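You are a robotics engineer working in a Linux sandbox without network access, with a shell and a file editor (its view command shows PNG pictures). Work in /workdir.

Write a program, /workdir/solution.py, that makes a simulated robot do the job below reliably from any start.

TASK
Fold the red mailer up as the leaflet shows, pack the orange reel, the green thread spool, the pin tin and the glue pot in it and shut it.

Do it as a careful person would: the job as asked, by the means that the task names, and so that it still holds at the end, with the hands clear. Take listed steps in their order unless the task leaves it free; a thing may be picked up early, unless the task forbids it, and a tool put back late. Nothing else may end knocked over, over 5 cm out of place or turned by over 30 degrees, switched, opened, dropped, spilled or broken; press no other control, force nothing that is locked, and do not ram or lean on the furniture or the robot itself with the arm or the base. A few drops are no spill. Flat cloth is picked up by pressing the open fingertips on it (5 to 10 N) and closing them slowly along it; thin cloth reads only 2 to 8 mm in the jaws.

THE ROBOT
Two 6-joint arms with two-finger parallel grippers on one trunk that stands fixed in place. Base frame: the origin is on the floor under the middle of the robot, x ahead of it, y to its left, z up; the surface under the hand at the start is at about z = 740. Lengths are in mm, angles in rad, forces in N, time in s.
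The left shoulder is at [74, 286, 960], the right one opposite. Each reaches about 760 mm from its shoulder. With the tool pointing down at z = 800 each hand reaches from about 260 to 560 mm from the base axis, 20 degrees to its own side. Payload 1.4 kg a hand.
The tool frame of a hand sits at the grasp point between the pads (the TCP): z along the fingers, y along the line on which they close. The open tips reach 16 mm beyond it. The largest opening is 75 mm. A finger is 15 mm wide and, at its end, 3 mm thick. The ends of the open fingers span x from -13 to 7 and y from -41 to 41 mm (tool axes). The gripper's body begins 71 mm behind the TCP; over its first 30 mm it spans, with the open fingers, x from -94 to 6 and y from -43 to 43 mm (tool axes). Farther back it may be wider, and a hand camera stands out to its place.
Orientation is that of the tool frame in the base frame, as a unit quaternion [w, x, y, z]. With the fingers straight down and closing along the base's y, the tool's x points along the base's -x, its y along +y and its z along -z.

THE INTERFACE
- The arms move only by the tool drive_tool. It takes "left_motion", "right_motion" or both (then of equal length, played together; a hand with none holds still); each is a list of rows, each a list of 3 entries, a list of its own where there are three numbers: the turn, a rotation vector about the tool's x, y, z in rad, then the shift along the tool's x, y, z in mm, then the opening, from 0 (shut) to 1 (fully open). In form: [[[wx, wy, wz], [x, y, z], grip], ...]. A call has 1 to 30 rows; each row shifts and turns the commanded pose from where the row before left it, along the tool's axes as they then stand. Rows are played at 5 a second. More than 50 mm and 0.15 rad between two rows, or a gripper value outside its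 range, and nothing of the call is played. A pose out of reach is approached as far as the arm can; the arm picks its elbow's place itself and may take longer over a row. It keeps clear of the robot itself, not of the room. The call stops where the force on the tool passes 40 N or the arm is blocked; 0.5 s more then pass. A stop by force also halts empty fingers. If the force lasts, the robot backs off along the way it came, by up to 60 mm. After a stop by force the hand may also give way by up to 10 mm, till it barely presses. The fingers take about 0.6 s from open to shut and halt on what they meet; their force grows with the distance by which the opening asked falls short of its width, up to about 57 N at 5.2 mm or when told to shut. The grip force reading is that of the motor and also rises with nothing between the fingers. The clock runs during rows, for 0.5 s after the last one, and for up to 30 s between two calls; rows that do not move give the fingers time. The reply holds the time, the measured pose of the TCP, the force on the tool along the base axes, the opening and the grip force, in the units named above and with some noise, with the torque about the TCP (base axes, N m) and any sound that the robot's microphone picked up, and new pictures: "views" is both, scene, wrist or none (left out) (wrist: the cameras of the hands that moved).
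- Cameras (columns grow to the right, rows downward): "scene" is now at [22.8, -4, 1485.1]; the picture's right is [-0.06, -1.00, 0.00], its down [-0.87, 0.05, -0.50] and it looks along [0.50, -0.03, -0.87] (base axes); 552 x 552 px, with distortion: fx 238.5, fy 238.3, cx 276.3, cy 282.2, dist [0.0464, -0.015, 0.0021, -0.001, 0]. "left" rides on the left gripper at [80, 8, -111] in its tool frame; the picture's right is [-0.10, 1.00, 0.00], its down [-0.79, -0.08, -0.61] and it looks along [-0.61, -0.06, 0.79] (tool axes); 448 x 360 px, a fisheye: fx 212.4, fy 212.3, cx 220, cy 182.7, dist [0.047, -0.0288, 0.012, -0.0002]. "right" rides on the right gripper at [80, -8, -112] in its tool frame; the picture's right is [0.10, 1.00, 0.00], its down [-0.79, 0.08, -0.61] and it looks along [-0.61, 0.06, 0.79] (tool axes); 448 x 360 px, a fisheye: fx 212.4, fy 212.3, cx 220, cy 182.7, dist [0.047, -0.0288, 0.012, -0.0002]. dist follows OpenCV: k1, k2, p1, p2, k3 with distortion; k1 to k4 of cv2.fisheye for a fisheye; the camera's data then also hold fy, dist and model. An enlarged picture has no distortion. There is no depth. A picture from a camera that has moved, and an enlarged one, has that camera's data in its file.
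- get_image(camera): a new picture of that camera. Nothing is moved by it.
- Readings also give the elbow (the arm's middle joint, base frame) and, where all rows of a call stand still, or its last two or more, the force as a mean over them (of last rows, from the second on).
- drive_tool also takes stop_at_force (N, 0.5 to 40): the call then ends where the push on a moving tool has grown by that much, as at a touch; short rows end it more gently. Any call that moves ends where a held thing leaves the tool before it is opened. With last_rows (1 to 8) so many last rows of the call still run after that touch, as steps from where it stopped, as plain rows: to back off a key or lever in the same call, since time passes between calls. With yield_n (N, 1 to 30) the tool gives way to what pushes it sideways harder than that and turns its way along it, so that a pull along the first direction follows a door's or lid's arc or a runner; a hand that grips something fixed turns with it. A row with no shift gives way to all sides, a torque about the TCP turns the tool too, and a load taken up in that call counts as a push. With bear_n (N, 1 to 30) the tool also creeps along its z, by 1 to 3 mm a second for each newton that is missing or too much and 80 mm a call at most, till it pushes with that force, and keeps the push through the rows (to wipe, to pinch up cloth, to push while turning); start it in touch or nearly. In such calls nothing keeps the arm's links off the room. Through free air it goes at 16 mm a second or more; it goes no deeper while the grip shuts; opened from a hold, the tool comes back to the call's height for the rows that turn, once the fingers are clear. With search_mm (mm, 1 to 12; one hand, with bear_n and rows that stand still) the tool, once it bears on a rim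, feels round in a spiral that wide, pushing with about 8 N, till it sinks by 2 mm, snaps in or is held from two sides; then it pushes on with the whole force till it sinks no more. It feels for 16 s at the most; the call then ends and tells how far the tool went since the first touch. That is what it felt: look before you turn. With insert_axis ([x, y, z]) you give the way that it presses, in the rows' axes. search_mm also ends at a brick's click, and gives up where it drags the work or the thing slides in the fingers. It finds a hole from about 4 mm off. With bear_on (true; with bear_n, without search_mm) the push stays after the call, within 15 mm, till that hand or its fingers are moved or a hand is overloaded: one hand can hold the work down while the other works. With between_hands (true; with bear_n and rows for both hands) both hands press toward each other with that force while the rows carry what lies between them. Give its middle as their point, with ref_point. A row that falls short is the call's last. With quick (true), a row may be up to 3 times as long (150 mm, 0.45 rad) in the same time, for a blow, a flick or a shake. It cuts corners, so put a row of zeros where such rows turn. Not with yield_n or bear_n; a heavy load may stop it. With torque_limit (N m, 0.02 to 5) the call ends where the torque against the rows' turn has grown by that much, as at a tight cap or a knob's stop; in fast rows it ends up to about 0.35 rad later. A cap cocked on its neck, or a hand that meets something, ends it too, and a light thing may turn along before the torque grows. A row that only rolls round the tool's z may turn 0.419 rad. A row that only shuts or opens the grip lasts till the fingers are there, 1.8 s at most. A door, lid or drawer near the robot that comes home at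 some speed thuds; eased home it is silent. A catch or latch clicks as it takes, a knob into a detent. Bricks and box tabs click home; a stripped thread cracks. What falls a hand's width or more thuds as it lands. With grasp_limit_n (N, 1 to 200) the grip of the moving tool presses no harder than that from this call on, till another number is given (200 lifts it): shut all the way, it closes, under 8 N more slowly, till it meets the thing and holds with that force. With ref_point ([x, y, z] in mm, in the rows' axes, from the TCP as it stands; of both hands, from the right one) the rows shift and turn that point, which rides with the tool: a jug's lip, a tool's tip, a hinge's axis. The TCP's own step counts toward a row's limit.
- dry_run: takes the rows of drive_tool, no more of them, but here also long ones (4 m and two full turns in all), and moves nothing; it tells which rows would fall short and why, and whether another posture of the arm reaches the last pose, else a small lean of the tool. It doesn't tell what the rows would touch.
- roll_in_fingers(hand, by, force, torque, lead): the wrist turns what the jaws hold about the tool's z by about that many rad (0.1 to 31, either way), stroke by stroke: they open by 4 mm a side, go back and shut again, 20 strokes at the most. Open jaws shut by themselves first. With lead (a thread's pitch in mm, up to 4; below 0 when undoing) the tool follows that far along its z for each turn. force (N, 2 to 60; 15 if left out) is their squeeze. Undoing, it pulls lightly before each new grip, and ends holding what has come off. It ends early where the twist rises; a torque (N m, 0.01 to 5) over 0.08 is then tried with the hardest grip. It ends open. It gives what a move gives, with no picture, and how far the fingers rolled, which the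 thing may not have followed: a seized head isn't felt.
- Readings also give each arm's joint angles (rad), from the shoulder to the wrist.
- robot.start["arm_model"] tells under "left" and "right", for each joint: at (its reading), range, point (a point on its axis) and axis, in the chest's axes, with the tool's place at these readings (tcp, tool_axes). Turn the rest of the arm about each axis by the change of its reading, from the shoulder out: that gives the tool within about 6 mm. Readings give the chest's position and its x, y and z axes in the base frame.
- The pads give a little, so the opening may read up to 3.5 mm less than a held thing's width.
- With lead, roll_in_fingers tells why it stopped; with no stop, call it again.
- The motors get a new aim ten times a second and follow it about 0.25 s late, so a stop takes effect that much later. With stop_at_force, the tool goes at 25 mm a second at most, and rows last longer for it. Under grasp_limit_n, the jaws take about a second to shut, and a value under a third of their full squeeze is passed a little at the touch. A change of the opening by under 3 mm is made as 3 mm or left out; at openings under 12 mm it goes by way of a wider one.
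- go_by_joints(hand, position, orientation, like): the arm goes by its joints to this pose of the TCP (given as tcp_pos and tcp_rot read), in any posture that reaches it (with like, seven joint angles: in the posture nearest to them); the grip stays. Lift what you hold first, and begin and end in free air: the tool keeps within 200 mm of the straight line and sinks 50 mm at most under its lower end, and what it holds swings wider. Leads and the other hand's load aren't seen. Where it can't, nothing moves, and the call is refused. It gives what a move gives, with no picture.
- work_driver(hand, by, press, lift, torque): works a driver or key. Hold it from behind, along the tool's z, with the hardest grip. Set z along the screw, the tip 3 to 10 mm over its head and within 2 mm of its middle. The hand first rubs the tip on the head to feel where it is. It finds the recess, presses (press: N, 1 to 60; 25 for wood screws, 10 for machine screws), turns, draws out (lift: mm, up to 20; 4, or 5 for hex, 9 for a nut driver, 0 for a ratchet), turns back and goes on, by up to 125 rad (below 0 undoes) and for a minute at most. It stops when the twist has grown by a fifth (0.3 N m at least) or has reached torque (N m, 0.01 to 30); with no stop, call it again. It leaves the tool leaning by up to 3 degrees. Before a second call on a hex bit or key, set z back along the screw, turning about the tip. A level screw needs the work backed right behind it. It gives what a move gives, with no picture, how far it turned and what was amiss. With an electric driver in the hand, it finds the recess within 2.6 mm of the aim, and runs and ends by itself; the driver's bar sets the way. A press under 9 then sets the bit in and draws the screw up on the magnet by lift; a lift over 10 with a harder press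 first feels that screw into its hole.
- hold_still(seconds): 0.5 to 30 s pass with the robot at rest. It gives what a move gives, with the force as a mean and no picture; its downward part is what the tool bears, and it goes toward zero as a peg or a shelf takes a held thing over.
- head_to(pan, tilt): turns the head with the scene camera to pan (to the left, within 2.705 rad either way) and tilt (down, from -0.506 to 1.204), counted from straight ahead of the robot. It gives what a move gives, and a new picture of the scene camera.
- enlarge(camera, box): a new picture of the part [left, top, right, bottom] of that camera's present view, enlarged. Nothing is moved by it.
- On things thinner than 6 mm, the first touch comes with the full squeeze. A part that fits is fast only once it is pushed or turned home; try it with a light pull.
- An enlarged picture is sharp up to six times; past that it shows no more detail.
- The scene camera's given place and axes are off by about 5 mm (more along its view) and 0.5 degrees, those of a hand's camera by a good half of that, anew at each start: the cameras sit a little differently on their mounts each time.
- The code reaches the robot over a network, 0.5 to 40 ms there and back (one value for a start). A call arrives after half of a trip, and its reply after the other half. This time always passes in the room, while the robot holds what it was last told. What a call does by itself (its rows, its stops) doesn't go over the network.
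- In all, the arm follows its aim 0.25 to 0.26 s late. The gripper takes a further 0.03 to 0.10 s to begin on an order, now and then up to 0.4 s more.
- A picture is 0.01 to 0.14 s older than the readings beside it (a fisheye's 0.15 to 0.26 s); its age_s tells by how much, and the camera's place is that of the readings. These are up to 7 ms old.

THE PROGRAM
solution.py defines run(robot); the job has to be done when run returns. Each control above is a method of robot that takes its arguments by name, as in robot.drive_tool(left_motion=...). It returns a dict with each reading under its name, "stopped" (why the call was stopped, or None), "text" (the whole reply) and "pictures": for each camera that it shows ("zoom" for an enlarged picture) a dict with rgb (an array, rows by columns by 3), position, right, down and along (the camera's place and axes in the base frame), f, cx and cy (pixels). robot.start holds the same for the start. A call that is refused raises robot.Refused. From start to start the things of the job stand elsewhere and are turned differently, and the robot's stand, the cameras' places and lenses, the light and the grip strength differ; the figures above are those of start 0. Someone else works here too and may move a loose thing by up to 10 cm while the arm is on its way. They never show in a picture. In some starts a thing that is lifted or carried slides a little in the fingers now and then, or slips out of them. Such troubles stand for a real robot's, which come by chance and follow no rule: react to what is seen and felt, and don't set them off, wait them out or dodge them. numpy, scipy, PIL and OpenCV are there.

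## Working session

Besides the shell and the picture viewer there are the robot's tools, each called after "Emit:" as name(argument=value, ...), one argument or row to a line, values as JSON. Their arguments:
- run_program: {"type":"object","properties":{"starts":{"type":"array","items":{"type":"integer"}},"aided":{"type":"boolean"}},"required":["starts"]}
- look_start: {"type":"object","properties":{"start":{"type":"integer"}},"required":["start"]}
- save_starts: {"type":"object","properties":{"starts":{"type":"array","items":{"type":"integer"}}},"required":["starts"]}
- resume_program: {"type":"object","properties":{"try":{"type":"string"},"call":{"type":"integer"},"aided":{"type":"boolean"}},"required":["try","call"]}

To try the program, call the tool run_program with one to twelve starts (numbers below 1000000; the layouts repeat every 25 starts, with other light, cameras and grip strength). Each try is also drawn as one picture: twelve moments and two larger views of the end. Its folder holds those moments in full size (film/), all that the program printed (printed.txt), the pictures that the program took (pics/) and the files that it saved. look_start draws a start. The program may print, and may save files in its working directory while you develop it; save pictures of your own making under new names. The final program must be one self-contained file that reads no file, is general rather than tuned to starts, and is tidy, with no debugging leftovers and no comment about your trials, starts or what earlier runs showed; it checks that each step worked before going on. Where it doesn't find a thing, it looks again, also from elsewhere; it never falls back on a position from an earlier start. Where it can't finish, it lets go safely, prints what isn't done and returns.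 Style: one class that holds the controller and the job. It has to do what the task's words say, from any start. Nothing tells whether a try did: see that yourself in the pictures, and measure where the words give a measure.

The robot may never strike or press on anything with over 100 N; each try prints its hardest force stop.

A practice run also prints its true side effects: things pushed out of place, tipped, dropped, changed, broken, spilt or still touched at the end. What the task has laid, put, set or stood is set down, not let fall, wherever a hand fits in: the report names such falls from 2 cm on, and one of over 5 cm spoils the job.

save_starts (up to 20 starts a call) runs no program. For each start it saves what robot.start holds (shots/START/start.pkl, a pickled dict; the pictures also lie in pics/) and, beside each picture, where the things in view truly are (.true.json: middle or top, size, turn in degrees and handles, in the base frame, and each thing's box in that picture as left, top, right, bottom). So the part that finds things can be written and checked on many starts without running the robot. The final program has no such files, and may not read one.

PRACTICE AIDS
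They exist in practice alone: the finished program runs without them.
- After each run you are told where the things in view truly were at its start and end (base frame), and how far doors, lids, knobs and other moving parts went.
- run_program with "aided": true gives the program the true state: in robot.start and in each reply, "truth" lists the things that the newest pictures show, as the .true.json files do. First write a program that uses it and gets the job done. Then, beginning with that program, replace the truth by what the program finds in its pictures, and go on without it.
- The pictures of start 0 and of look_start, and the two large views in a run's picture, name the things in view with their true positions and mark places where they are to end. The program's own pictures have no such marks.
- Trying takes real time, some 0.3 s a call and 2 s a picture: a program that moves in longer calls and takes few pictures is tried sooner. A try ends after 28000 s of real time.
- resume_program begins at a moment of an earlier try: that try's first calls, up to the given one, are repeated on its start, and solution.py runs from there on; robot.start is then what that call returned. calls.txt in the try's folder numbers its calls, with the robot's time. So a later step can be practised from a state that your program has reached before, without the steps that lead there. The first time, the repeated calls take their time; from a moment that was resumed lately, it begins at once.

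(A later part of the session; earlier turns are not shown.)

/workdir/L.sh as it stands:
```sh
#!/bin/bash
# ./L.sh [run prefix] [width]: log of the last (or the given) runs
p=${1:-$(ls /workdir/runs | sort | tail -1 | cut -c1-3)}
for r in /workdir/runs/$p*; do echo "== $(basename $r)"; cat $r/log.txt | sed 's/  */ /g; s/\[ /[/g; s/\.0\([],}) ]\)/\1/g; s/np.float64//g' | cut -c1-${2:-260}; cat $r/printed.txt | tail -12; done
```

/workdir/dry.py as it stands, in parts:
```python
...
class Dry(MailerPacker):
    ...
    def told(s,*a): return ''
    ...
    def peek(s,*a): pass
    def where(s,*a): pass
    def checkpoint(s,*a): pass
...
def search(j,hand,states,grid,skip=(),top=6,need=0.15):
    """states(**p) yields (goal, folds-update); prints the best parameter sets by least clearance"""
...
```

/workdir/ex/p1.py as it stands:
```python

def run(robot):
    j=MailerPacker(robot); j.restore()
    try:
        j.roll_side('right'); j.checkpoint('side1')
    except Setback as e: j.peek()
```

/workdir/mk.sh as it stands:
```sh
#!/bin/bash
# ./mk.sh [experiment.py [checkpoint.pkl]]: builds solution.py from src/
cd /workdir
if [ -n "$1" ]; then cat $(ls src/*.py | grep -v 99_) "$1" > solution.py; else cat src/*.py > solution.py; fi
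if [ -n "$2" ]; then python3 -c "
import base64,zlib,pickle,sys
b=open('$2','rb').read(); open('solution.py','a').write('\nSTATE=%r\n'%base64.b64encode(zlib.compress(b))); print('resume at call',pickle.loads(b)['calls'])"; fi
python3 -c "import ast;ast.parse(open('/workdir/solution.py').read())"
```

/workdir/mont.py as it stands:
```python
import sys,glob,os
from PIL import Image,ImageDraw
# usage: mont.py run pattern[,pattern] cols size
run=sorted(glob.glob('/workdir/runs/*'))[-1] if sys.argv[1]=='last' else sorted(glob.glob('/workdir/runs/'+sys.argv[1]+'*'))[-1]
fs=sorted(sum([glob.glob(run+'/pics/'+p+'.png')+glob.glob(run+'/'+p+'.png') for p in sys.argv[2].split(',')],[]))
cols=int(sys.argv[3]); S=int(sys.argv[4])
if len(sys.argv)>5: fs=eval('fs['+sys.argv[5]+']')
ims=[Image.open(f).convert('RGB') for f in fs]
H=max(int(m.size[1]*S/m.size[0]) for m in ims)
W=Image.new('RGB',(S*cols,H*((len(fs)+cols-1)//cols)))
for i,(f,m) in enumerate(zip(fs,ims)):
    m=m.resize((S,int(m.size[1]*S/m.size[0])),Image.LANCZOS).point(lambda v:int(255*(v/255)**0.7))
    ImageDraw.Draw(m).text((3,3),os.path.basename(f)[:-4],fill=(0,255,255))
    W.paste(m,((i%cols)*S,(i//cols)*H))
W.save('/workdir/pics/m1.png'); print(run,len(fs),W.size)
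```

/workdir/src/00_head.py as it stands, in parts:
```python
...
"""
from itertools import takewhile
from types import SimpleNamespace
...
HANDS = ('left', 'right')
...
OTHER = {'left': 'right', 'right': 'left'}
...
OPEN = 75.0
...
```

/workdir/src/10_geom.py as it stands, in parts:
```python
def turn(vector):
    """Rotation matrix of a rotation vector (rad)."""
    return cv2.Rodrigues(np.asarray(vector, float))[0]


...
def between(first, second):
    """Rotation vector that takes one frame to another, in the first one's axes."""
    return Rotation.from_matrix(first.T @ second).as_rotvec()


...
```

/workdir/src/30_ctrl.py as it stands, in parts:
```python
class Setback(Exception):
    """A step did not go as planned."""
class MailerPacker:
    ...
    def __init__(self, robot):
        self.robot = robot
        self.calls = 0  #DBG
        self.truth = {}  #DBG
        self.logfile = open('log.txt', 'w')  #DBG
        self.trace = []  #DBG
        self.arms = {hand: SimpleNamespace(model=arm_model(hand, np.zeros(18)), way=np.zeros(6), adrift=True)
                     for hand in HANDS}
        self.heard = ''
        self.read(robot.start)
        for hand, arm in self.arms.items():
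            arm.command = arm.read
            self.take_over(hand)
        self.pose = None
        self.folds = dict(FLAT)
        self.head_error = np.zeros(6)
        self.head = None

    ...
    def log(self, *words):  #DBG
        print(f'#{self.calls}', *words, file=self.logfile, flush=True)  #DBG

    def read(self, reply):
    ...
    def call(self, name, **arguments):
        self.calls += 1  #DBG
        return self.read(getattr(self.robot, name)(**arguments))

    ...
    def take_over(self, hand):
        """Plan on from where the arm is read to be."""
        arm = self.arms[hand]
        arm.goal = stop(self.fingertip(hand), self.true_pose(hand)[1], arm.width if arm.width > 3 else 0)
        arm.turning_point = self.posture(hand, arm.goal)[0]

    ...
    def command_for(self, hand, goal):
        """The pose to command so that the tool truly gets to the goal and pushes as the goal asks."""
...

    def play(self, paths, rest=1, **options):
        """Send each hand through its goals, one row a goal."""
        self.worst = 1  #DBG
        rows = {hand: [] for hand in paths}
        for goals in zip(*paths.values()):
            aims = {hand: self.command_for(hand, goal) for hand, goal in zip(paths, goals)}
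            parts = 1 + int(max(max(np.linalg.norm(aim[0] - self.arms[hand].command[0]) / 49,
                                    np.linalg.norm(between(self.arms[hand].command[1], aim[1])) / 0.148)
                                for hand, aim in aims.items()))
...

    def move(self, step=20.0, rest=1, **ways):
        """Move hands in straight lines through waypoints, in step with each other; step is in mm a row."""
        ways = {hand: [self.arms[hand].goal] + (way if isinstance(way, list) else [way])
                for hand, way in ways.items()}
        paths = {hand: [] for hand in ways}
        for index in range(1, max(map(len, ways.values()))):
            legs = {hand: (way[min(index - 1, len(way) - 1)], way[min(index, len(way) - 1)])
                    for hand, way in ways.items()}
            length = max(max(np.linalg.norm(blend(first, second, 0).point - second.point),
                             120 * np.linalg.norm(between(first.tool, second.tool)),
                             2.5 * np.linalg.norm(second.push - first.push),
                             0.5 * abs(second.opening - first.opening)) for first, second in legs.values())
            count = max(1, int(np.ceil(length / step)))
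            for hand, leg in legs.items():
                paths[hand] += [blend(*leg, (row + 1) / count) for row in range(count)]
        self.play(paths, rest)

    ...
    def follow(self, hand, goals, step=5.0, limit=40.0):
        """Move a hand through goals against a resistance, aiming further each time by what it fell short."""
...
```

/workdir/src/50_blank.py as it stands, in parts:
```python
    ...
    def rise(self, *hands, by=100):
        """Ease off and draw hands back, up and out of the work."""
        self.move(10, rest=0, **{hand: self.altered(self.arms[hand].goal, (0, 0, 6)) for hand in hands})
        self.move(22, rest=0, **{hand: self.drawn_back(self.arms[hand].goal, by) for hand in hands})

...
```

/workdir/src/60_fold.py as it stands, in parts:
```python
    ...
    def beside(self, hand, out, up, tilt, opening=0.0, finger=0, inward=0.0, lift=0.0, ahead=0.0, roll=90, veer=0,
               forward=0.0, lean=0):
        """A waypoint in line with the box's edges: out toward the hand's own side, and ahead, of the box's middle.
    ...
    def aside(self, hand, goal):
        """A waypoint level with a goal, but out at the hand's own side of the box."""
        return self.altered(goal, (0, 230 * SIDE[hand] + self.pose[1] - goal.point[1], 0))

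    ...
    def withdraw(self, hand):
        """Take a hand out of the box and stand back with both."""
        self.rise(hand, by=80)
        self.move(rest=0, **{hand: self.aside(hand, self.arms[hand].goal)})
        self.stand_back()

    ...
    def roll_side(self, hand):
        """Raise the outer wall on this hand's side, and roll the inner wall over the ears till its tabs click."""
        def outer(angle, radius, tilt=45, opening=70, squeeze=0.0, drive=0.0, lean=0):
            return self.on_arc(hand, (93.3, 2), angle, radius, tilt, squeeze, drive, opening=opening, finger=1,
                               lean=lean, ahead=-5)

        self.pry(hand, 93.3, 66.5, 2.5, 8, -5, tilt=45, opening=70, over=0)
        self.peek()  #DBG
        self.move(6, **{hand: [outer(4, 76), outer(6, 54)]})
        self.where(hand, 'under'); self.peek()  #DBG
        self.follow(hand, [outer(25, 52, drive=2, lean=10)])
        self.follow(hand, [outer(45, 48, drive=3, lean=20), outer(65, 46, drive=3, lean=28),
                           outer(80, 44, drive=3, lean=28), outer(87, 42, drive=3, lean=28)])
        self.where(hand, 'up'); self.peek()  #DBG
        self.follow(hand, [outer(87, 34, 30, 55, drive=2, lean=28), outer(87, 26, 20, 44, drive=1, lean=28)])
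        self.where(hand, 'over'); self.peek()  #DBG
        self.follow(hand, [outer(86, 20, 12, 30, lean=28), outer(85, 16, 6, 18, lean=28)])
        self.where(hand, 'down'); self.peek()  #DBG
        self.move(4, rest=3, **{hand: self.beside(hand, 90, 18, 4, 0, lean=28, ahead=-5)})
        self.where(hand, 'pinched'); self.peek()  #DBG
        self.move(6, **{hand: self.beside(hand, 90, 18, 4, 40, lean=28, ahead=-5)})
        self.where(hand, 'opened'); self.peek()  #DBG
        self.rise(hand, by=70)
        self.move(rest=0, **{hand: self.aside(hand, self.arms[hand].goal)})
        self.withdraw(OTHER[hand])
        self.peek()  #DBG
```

View /workdir/pics/m1.png

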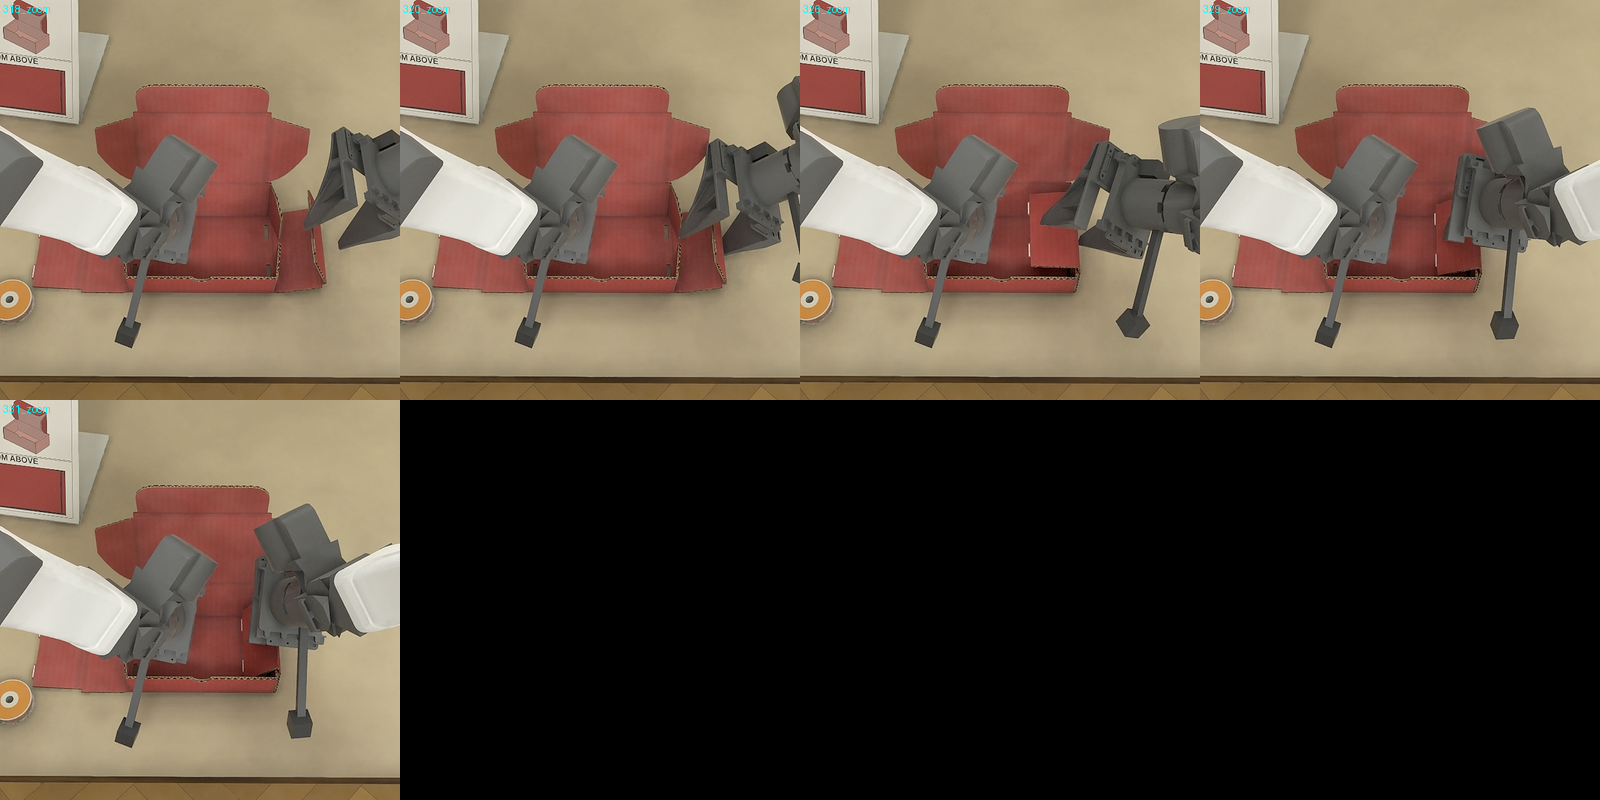

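```bash
cd /workdir && python3 - <<'E'
s=open('src/30_ctrl.py').read()
a=s.index("    def play("); b=s.index("    def move(")
s=s[:a]+'''    def rows_for(self, paths):
        """Rows that take each hand through its goals, and for each row the number of its goal."""
        rows, numbers = {hand: [] for hand in paths}, []
        for number, goals in enumerate(zip(*paths.values())):
            aims = {hand: self.command_for(hand, goal) for hand, goal in zip(paths, goals)}
            parts = 1 + int(max(max(np.linalg.norm(aim[0] - self.arms[hand].command[0]) / 49,
                                    np.linalg.norm(between(self.arms[hand].command[1], aim[1])) / 0.148)
                                for hand, aim in aims.items()))
            numbers += [number] * parts
            for hand, goal in zip(paths, goals):
                arm = self.arms[hand]
                (place, tool), aim = arm.command, aims[hand]
                twist, shift = between(tool, aim[1]) / parts, (aim[0] - place) / parts
                for _ in range(parts):
                    rows[hand].append([twist.tolist(), (tool.T @ shift).tolist(), goal.opening / OPEN])
                    tool = tool @ turn(twist)
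                arm.command, arm.goal = aim, goal
        return rows, numbers

    def play(self, paths, rest=1, **options):
        """Send each hand through its goals, one row a goal. Card that slips from between the fingers is no mishap."""
        self.worst = 1  #DBG
        rows, numbers = self.rows_for(paths)
        if self.worst < 0: self.log('!! margin', list(paths), round(self.worst, 2))  #DBG
        for hand_rows in rows.values():
            hand_rows += [[[0.0] * 3, [0.0] * 3, hand_rows[-1][2]]] * rest
        for first in range(0, len(hand_rows), 30):
            reply = self.call('drive_tool', **{hand + '_motion': rows[hand][first:first + 30] for hand in rows},
                              **options)
            self.heard += reply['text']
            if reply['stopped'] or 'out of reach' in reply['text']:
                break
        else:
            for hand in paths: a = self.arms[hand]; self.trace.append((self.calls, hand, a.asked, a.q, a.way, a.goal.push, a.force))  #DBG
            return
        self.log('  forces', *[a.force for a in self.arms.values()], reply['stopped'])  #DBG
        idle = {hand: arm.goal for hand, arm in self.arms.items()}
        for hand in HANDS if reply['stopped'] else paths:
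            self.arms[hand].command, self.arms[hand].adrift = self.arms[hand].read, True
            self.take_over(hand)
        if self.load or 'left the tool' not in (reply['stopped'] or ''):
            raise Setback(reply['stopped'] or 'a hand fell short of its way')
        row = first + int(re.search(r'stopped in row (\\d+)', reply['text']).group(1))
        number = numbers[min(row, len(numbers) - 1)]
        self.move(4, rest=0, **{**idle, **{hand: path[number] for hand, path in paths.items()}})
        self.play({hand: path[number:] for hand, path in paths.items()}, rest, **options)

'''+s[b:]
s=s.replace("        self.heard = ''\n","        self.heard = ''\n        self.load = None\n")
open('src/30_ctrl.py','w').write(s)
s=open('src/00_head.py').read()
s=s.replace("from itertools import takewhile","import re\nfrom itertools import takewhile")
open('src/00_head.py','w').write(s)
E
./mk.sh ex/p1.py runs/037_start24/ck_L.pkl
```

```text
resume at call 261
```

Emit:
resume_program(
  try="037_start24",
  call=261,
  aided=true,
)

```text
start 24: the program ran to its end; ended at 554 s after 36 calls; force stops 0; side effects: none; picture: runs/039_start24/film.png
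truly, at the start (base frame, mm): red mailer middle [441.0, -41.0, 741.0], turned -75.0 degrees; orange reel middle [335.0, 239.0, 748.0], turned -17.0 degrees; red mailer inside top [445.0, -40.0, 743.0], turned -75.0 degrees; green thread spool middle [521.0, 208.0, 753.0], turned -32.0 degrees; pin tin middle [342.0, -353.0, 748.0], turned -68.0 degrees; glue pot middle [505.0, -315.0, 753.0], turned -179.0 degrees; red mailer left inner wall middle [391.0, 140.0, 741.0], turned to 0.0 degrees (shut 90.0, open 0.0); leaflet middle [750.0, 379.0, 873.0], turned -99.0 degrees; red mailer right front ear middle [390.0, -174.0, 741.0], turned to -0.0 degrees (shut 90.0, open 0.0); red mailer left wall top middle [400.0, 109.0, 741.0], turned to 0.0 degrees (shut 90.0, open 0.0); red mailer right inner wall middle [491.0, -223.0, 741.0], turned to 0.0 degrees (shut 90.0, open 0.0)
truly, at the end (base frame, mm): red mailer middle [409.0, 1.0, 741.0], turned -90.0 degrees; orange reel middle [335.0, 239.0, 748.0], turned -17.0 degrees; red mailer inside top [413.0, 1.0, 743.0], turned -90.0 degrees; green thread spool middle [502.0, 219.0, 753.0], turned -61.0 degrees; pin tin middle [342.0, -353.0, 748.0], turned -68.0 degrees; glue pot middle [502.0, -283.0, 753.0], turned -178.0 degrees; red mailer left inner wall middle [409.0, 189.0, 742.0], turned to -0.0 degrees (shut 90.0, open 0.0); red mailer left wall top middle [409.0, 157.0, 742.0], turned to 0.2 degrees (shut 90.0, open 0.0); red mailer right wall top middle [409.0, -131.0, 791.0], turned to 17.1 degrees (shut 90.0, open 0.0)
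truly, parts that move: red mailer left inner wall turns from 90 (shut) to 0 (open) degrees: 0 at the start, 0 to 0 on the way, -0 at the end; red mailer right front ear turns from 90 (shut) to 0 (open) degrees: -0 at the start, -0 to 92.9 on the way, 81.7 at the end; red mailer left wall top turns from 90 (shut) to 0 (open) degrees: 0 at the start, 0 to 0.2 on the way, 0.2 at the end; red mailer right inner wall turns from 90 (shut) to 0 (open) degrees: 0 at the start, 0 to 119.8 on the way, 86.7 at the end; red mailer left front ear turns from 90 (shut) to 0 (open) degrees: 81 at the start, 81 to 81 on the way, 81 at the end; red mailer left back ear turns from 90 (shut) to 0 (open) degrees: 72.6 at the start, 72.5 to 72.6 on the way, 72.5 at the end; red mailer right wall top turns from 90 (shut) to 0 (open) degrees: 7.3 at the start, 7.2 to 40.2 on the way, 17.1 at the end; red mailer front wall turns from 90 (shut) to 0 (open) degrees: 82.5 at the start, 82.2 to 82.5 on the way, 82.2 at the end
```

```bash
cd /workdir && ./L.sh "" 200 | tail -n +12; python3 mont.py last '*_zoom' 4 400 -8:
```

```text
#277 follow [-3.2 -0.5 0.8] lead [3.3 2.3 -2.4] | true [409, 1] -90 t0 rwt=7 riw=86 row=88 rfre=89 lefre=81 rbe=89 lebe=73 frw=82 bw=74
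#278 follow [0.2 1.6 0.3] lead [4.9 2.5 -2.7] | true [409, 1] -90 t0 rwt=7 riw=86 row=90 rfre=90 lefre=81 rbe=90 lebe=73 frw=82 bw=74
#278 up r [95.7 -3.4 44.2] e [-4.7 -1. 3. ] F [5.6 -6.2 3. ] w 69.3
#279 | true [409, 1] -90 t0 rwt=7 riw=86 row=90 rfre=90 lefre=81 rbe=90 lebe=73 frw=82 bw=74
#280 follow [-1.5 4. 5.8] lead [0. 0. 0.] | true [409, 1] -90 t0 rwt=7 riw=86 row=91 rfre=93 rbe=91 lefre=81 lebe=73 frw=82 bw=74
#281 follow [-0.6 6.2 4.7] lead [0.7 -2. -2.9] | true [409, 1] -90 t0 riw=115 rwt=10 row=90 rfre=90 rbe=91 lefre=81 lebe=73 frw=82 bw=74
#281 over r [94. 1.2 32.7] e [-1.4 8.1 7.6] F [6.2 -5. 3.3] w 42.6 dq [-11 -33 21 -27 12 10]
#282 | true [409, 1] -90 t0 riw=115 rwt=10 row=90 rfre=90 rbe=91 lefre=81 lebe=73 frw=82 bw=74
#283 follow [-0.2 6.6 10.5] lead [0. 0. 0.] | true [409, 1] -90 t0 riw=117 rwt=23 row=90 rfre=90 rbe=89 lefre=81 lebe=72 frw=82 bw=74
#284 follow [-1. 6.8 14.6] lead [0.1 -3.3 -5.2] | true [409, 1] -90 t0 riw=120 rwt=31 row=90 rfre=90 rbe=90 lefre=81 lebe=72 frw=82 bw=74
#284 down r [93.7 1.8 32.6] e [-1.1 10. 19.9] F [6.6 -7.9 13.7] w 24.3 dq [-4 -68 9 -8 -6 17]
#285 | true [409, 1] -90 t0 riw=120 rwt=31 row=90 rfre=90 rbe=90 lefre=81 lebe=72 frw=82 bw=74
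#286 pinched r [85.4 0.9 32. ] e [-4.6 5.9 14. ] F [0.9 -2.5 -2.1] w 18.4 dq [-2 -9 26 -33 -14 14]
#287 | true [409, 1] -90 t0 riw=120 row=90 rwt=40 rfre=90 rbe=90 lefre=81 lebe=72 frw=82 bw=76
#288 opened r [80.4 3.2 35.8] e [-9.6 8.2 17.8] F [1.5 -2.6 -0.6] w 40 dq [4 -11 13 -28 -16 14]
#289 | true [410, 1] -90 t0 riw=112 rwt=27 row=89 rfre=89 rbe=89 lefre=81 lebe=72 frw=82 bw=76
#297 | true [409, 1] -90 t0 rwt=17
#297 == checkpoint side1
/workdir/runs/039_start24 8 (1600, 800)
```

View /workdir/pics/m1.png

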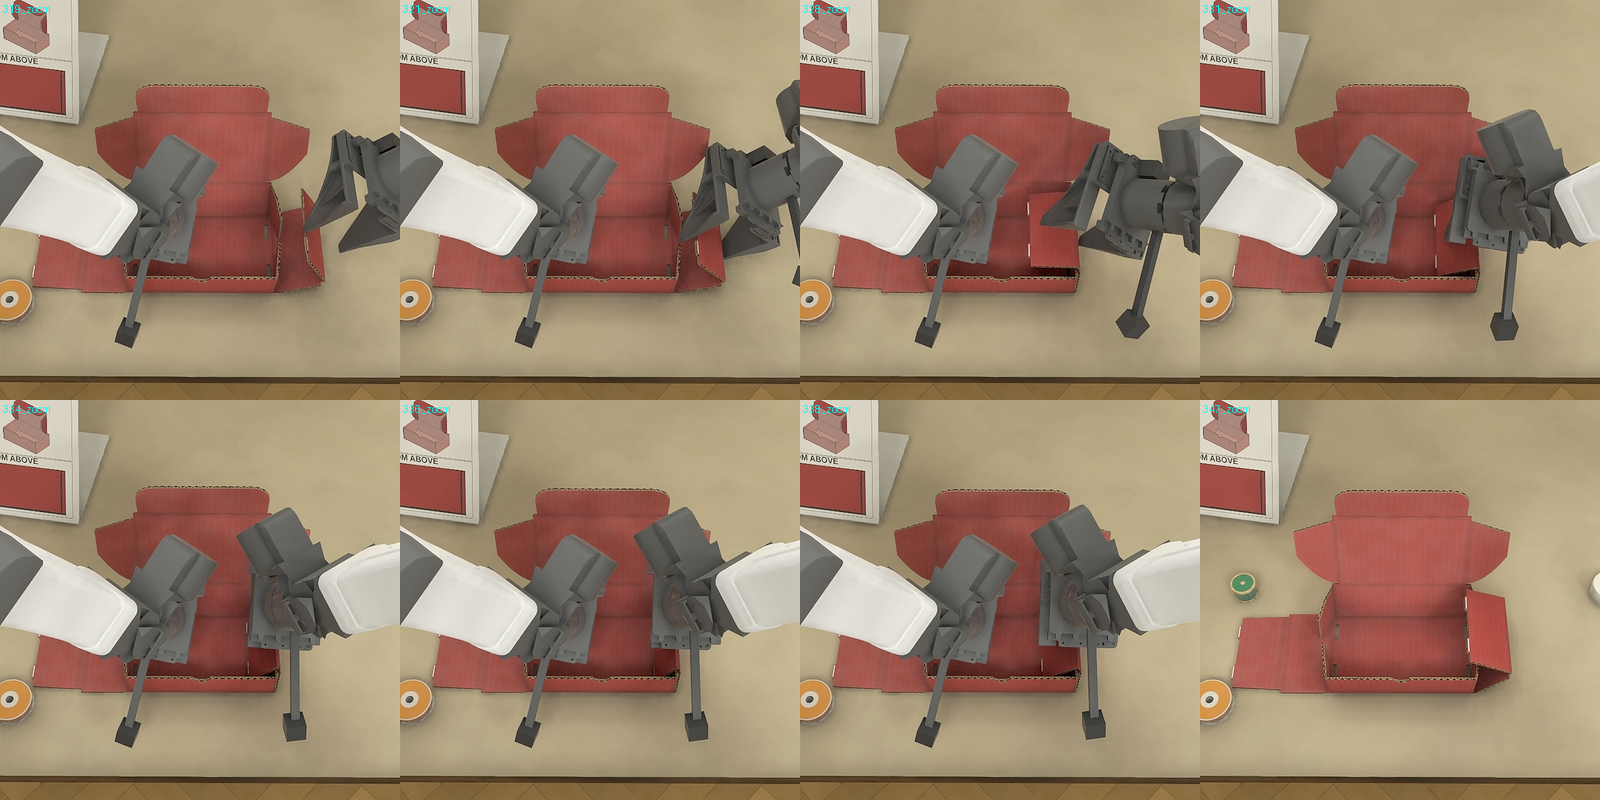

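```bash
cd /workdir && python3 - <<'E'
s=open('src/60_fold.py').read()
a=s.index("        self.follow(hand, [outer(87, 34, 30, 55")
s=s[:a]+'''        self.checkpoint('up')  #DBG
        self.pinch_side(hand)

    def pinch_side(self, hand):
        def goal(out, up, tilt, opening, finger=1, lift=0.0):
            return self.beside(hand, out, up, tilt, opening, finger, lean=28, ahead=-5, lift=lift)

        self.follow(hand, [goal(95, 36, 30, 55), goal(96, 28, 18, 48), goal(96, 20, 8, 46), goal(96, 14, 4, 46)])
        self.where(hand, 'down'); self.peek()  #DBG
        for opening in (36, 28, 20, 14, 8, 0):
            self.move(6, rest=2, **{hand: goal(96, 12, 3, opening, lift=-5)})
            self.where(hand, f'pinch {self.reply[hand + "_gripper_force"]} ' + self.told())  #DBG
        for lift in (-10, -18, -26):
            self.move(3, rest=2, **{hand: goal(96, 10, 0, 0, lift=lift)})
            self.where(hand, f'press {self.reply[hand + "_gripper_force"]} ' + self.told())  #DBG
        self.peek()  #DBG
        self.move(6, **{hand: goal(96, 14, 0, 0)})
        self.move(6, **{hand: goal(90, 14, 0, 30, 0)})
        self.where(hand, 'opened'); self.peek()  #DBG
        self.rise(hand, by=70)
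        self.move(rest=0, **{hand: self.aside(hand, self.arms[hand].goal)})
        self.withdraw(OTHER[hand])
        self.peek()  #DBG
'''
open('src/60_fold.py','w').write(s)
E
./mk.sh ex/p1.py runs/037_start24/ck_L.pkl
```

```text
resume at call 261
```

Emit:
resume_program(
  try="037_start24",
  call=261,
  aided=true,
)

```text
start 24: the program ran to its end; ended at 556 s after 36 calls; force stops 1, the hardest at 40 N; side effects: kit box is still touched; kit box right side is still touched; kit box right inner is still touched; picture: runs/040_start24/film.png
truly, at the start (base frame, mm): red mailer middle [441.0, -41.0, 741.0], turned -75.0 degrees; orange reel middle [335.0, 239.0, 748.0], turned -17.0 degrees; red mailer inside top [445.0, -40.0, 743.0], turned -75.0 degrees; green thread spool middle [521.0, 208.0, 753.0], turned -32.0 degrees; pin tin middle [342.0, -353.0, 748.0], turned -68.0 degrees; glue pot middle [505.0, -315.0, 753.0], turned -179.0 degrees; red mailer left inner wall middle [391.0, 140.0, 741.0], turned to 0.0 degrees (shut 90.0, open 0.0); leaflet middle [750.0, 379.0, 873.0], turned -99.0 degrees; red mailer right front ear middle [390.0, -174.0, 741.0], turned to -0.0 degrees (shut 90.0, open 0.0); red mailer left wall top middle [400.0, 109.0, 741.0], turned to 0.0 degrees (shut 90.0, open 0.0); red mailer right inner wall middle [491.0, -223.0, 741.0], turned to 0.0 degrees (shut 90.0, open 0.0)
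truly, at the end (base frame, mm): red mailer middle [409.0, -7.0, 741.0], turned -89.0 degrees; orange reel middle [335.0, 239.0, 748.0], turned -17.0 degrees; red mailer inside top [413.0, -7.0, 743.0], turned -89.0 degrees; green thread spool middle [502.0, 219.0, 753.0], turned -61.0 degrees; pin tin middle [342.0, -353.0, 748.0], turned -68.0 degrees; glue pot middle [502.0, -283.0, 753.0], turned -178.0 degrees; red mailer right outer wall middle [411.0, -100.0, 771.0], turned to 90.3 degrees (shut 90.0, open 0.0); red mailer right inner wall middle [411.0, -90.0, 776.0], turned to 120.1 degrees (shut 90.0, open 0.0); red mailer right front ear middle [376.0, -98.0, 773.0], turned to 89.8 degrees (shut 90.0, open 0.0); red mailer right wall top middle [411.0, -97.0, 803.0], turned to 50.2 degrees (shut 90.0, open 0.0); red mailer right back ear middle [447.0, -96.0, 773.0], turned to 89.8 degrees (shut 90.0, open 0.0); red mailer left front ear middle [371.0, 86.0, 773.0], turned to 81.0 degrees (shut 90.0, open 0.0); red mailer left back ear middle [444.0, 91.0, 773.0], turned to 72.5 degrees (shut 90.0, open 0.0); red mailer front wall middle [349.0, -9.0, 770.0], turned to 82.4 degrees (shut 90.0, open 0.0); red mailer back wall middle [470.0, -6.0, 771.0], turned to 80.9 degrees (shut 90.0, open 0.0); red mailer left outer wall middle [406.0, 116.0, 742.0], turned to 0.4 degrees (shut 90.0, open 0.0)
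truly, parts that move: red mailer left inner wall turns from 90 (shut) to 0 (open) degrees: 0 at the start, 0 to 0 on the way, 0 at the end; red mailer right front ear turns from 90 (shut) to 0 (open) degrees: -0 at the start, -0 to 90 on the way, 89.8 at the end; red mailer left wall top turns from 90 (shut) to 0 (open) degrees: 0 at the start, 0 to 0 on the way, 0 at the end; red mailer right inner wall turns from 90 (shut) to 0 (open) degrees: 0 at the start, 0 to 123.4 on the way, 120.1 at the end; red mailer left front ear turns from 90 (shut) to 0 (open) degrees: 81 at the start, 81 to 81 on the way, 81 at the end; red mailer left back ear turns from 90 (shut) to 0 (open) degrees: 72.6 at the start, 72.5 to 72.6 on the way, 72.5 at the end; red mailer right wall top turns from 90 (shut) to 0 (open) degrees: 7.3 at the start, 7.2 to 57.7 on the way, 50.2 at the end; red mailer front wall turns from 90 (shut) to 0 (open) degrees: 82.5 at the start, 82.3 to 82.5 on the way, 82.4 at the end
```

```bash
cd /workdir && ./L.sh "" 220 | tail -n +14; python3 mont.py last '*_zoom' 4 400 -4:
```

```text
#278 up r [95.7 -3.5 44.8] e [-5.4 -0.3 4.4] F [4.2 -5.9 3.5] w 69.1
#279 | true [409, 1] -90 t0 rwt=7 riw=86 row=90 rfre=90 lefre=81 rbe=90 lebe=73 frw=82 bw=74
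#279 == checkpoint up
#280 follow [2. 5. 3.] lead [0. 0. 0.] | true [409, 1] -90 t0 riw=93 rwt=8 row=87 rfre=89 rbe=88 lefre=81 lebe=73 frw=82 bw=74
#281 follow [-0.5 4.7 4.9] lead [-1. -2.5 -1.5] | true [409, 1] -90 t0 riw=113 rwt=9 row=88 rfre=89 rbe=89 lefre=81 lebe=73 frw=82 bw=74
#282 follow [-0.8 3. 2.2] lead [-0.8 -4.9 -4. ] | true [409, 0] -90 t0 riw=121 row=90 rfre=90 rwt=12 rbe=90 lefre=81 lebe=72 frw=82 bw=74
#283 follow [-1.5 2.8 3.2] lead [-0.3 -6.4 -5.1] | true [409, 0] -90 t0 riw=122 row=90 rfre=90 rwt=12 rbe=90 lefre=81 lebe=72 frw=82 bw=74
#283 down r [94.5 -2.2 17.2] e [-1.2 9.2 8.2] F [5.6 -3.7 4.4] w 46.1 dq [-6 -37 18 -41 -1 1]
#284 | true [409, 0] -90 t0 riw=122 row=90 rfre=90 rwt=12 rbe=90 lefre=81 lebe=72 frw=82 bw=74
#285 !! the right forearm leant on something, up to 9 N
#285 pinch 50.3 | true [409, -1] -90 t0 riw=123 row=90 rfre=90 rwt=15 rbe=90 lefre=81 lebe=72 frw=82 bw=74 r [95.9 -2.2 14.7] e [-0.1 2.8 2.7] F [-2.9 -5.5 4.4] w 41.3
#286 !! the right forearm leant on something, up to 5 N
#286 pinch 46.2 | true [409, -1] -90 t0 riw=123 row=90 rfre=90 rwt=18 rbe=90 lefre=81 lebe=72 frw=82 bw=74 r [96.9 -2.3 13.5] e [0.9 2.7 1.5] F [-9.8 3.1 0.4] w 40.3
#287 pinch 48.5 | true [409, -2] -90 t0 riw=122 row=90 rfre=90 rwt=21 rbe=89 lefre=81 lebe=72 frw=82 bw=75 r [98.5 -1.6 11.6] e [2.5 3.4 -0.4] F [-10.7 3.3 -0.5] w 38.7
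#288 pinch 43 | true [409, -2] -89 t0 riw=121 row=90 rfre=90 rwt=24 rbe=89 lefre=81 lebe=72 frw=82 bw=75 r [98. -1.9 10.6] e [2. 3.1 -1.4] F [-11.8 3.8 -0.8] w 37.8
#289 pinch 46.5 | true [409, -5] -89 t0 riw=120 row=90 rfre=90 rwt=26 rbe=89 lefre=81 lebe=72 frw=82 bw=75 r [101.9 -0.8 9.9] e [5.9 4.2 -2.1] F [-10.5 3.6 -0.7] w 36.5
#290 pinch 48 | true [409, -6] -89 t0 row=90 riw=121 rfre=90 rwt=31 rbe=89 lefre=81 lebe=72 frw=82 bw=76 r [102.4 -0.9 7.5] e [6.4 4.1 -4.5] F [-10.5 5.9 0.6] w 32.3
#291 press 50.3 | true [409, -7] -89 t0 row=90 riw=121 rfre=90 rwt=45 rbe=90 lefre=81 lebe=72 frw=82 bw=77 r [103.4 -2.4 5.1] e [7.4 2.6 -4.9] F [2.8 -3. 8.5] w 20.8 dq [3 -47 -8 -132 14 -3]
#292 press 42.6 | true [409, -7] -89 t0 row=90 riw=123 rfre=90 rwt=55 rbe=90 lefre=81 lebe=72 frw=82 bw=78 r [103.7 -3.2 4.9] e [7.7 1.8 -5.1] F [4.1 -0.3 15.4] w 9.8 dq [-4 -81 -38 -168 41 -1]
#293 press 39.4 | true [409, -7] -89 t0 row=90 riw=122 rfre=90 rwt=56 rbe=90 lefre=81 lebe=72 frw=82 bw=80 r [105.6 -6.7 2.3] e [9.6 -1.7 -7.7] F [2.9 0.8 21.9] w 9.1 dq [-4 -117 -57 -219 59 -1]
#294 | true [409, -7] -89 t0 row=90 riw=122 rfre=90 rwt=56 rbe=90 lefre=81 lebe=72 frw=82 bw=80
#296 !! stopped in row 2 (left hand): the force on the tool passed its limit at 40 N (the readings are from after the stop); the commanded pose is now the measured one
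#296 forces [-1.1 0.9 5. ] [1.2 0.7 0.5] stopped in row 2 (left hand): the force on the tool passed its limit at 40 N (the readings are from after the stop); the commanded pose is now the measured one
#297 | true [409, -7] -89 t0 row=90 riw=120 rfre=90 rwt=50 rbe=90 lefre=81 lebe=72 frw=82 bw=81
/workdir/runs/040_start24 4 (1600, 400)
```

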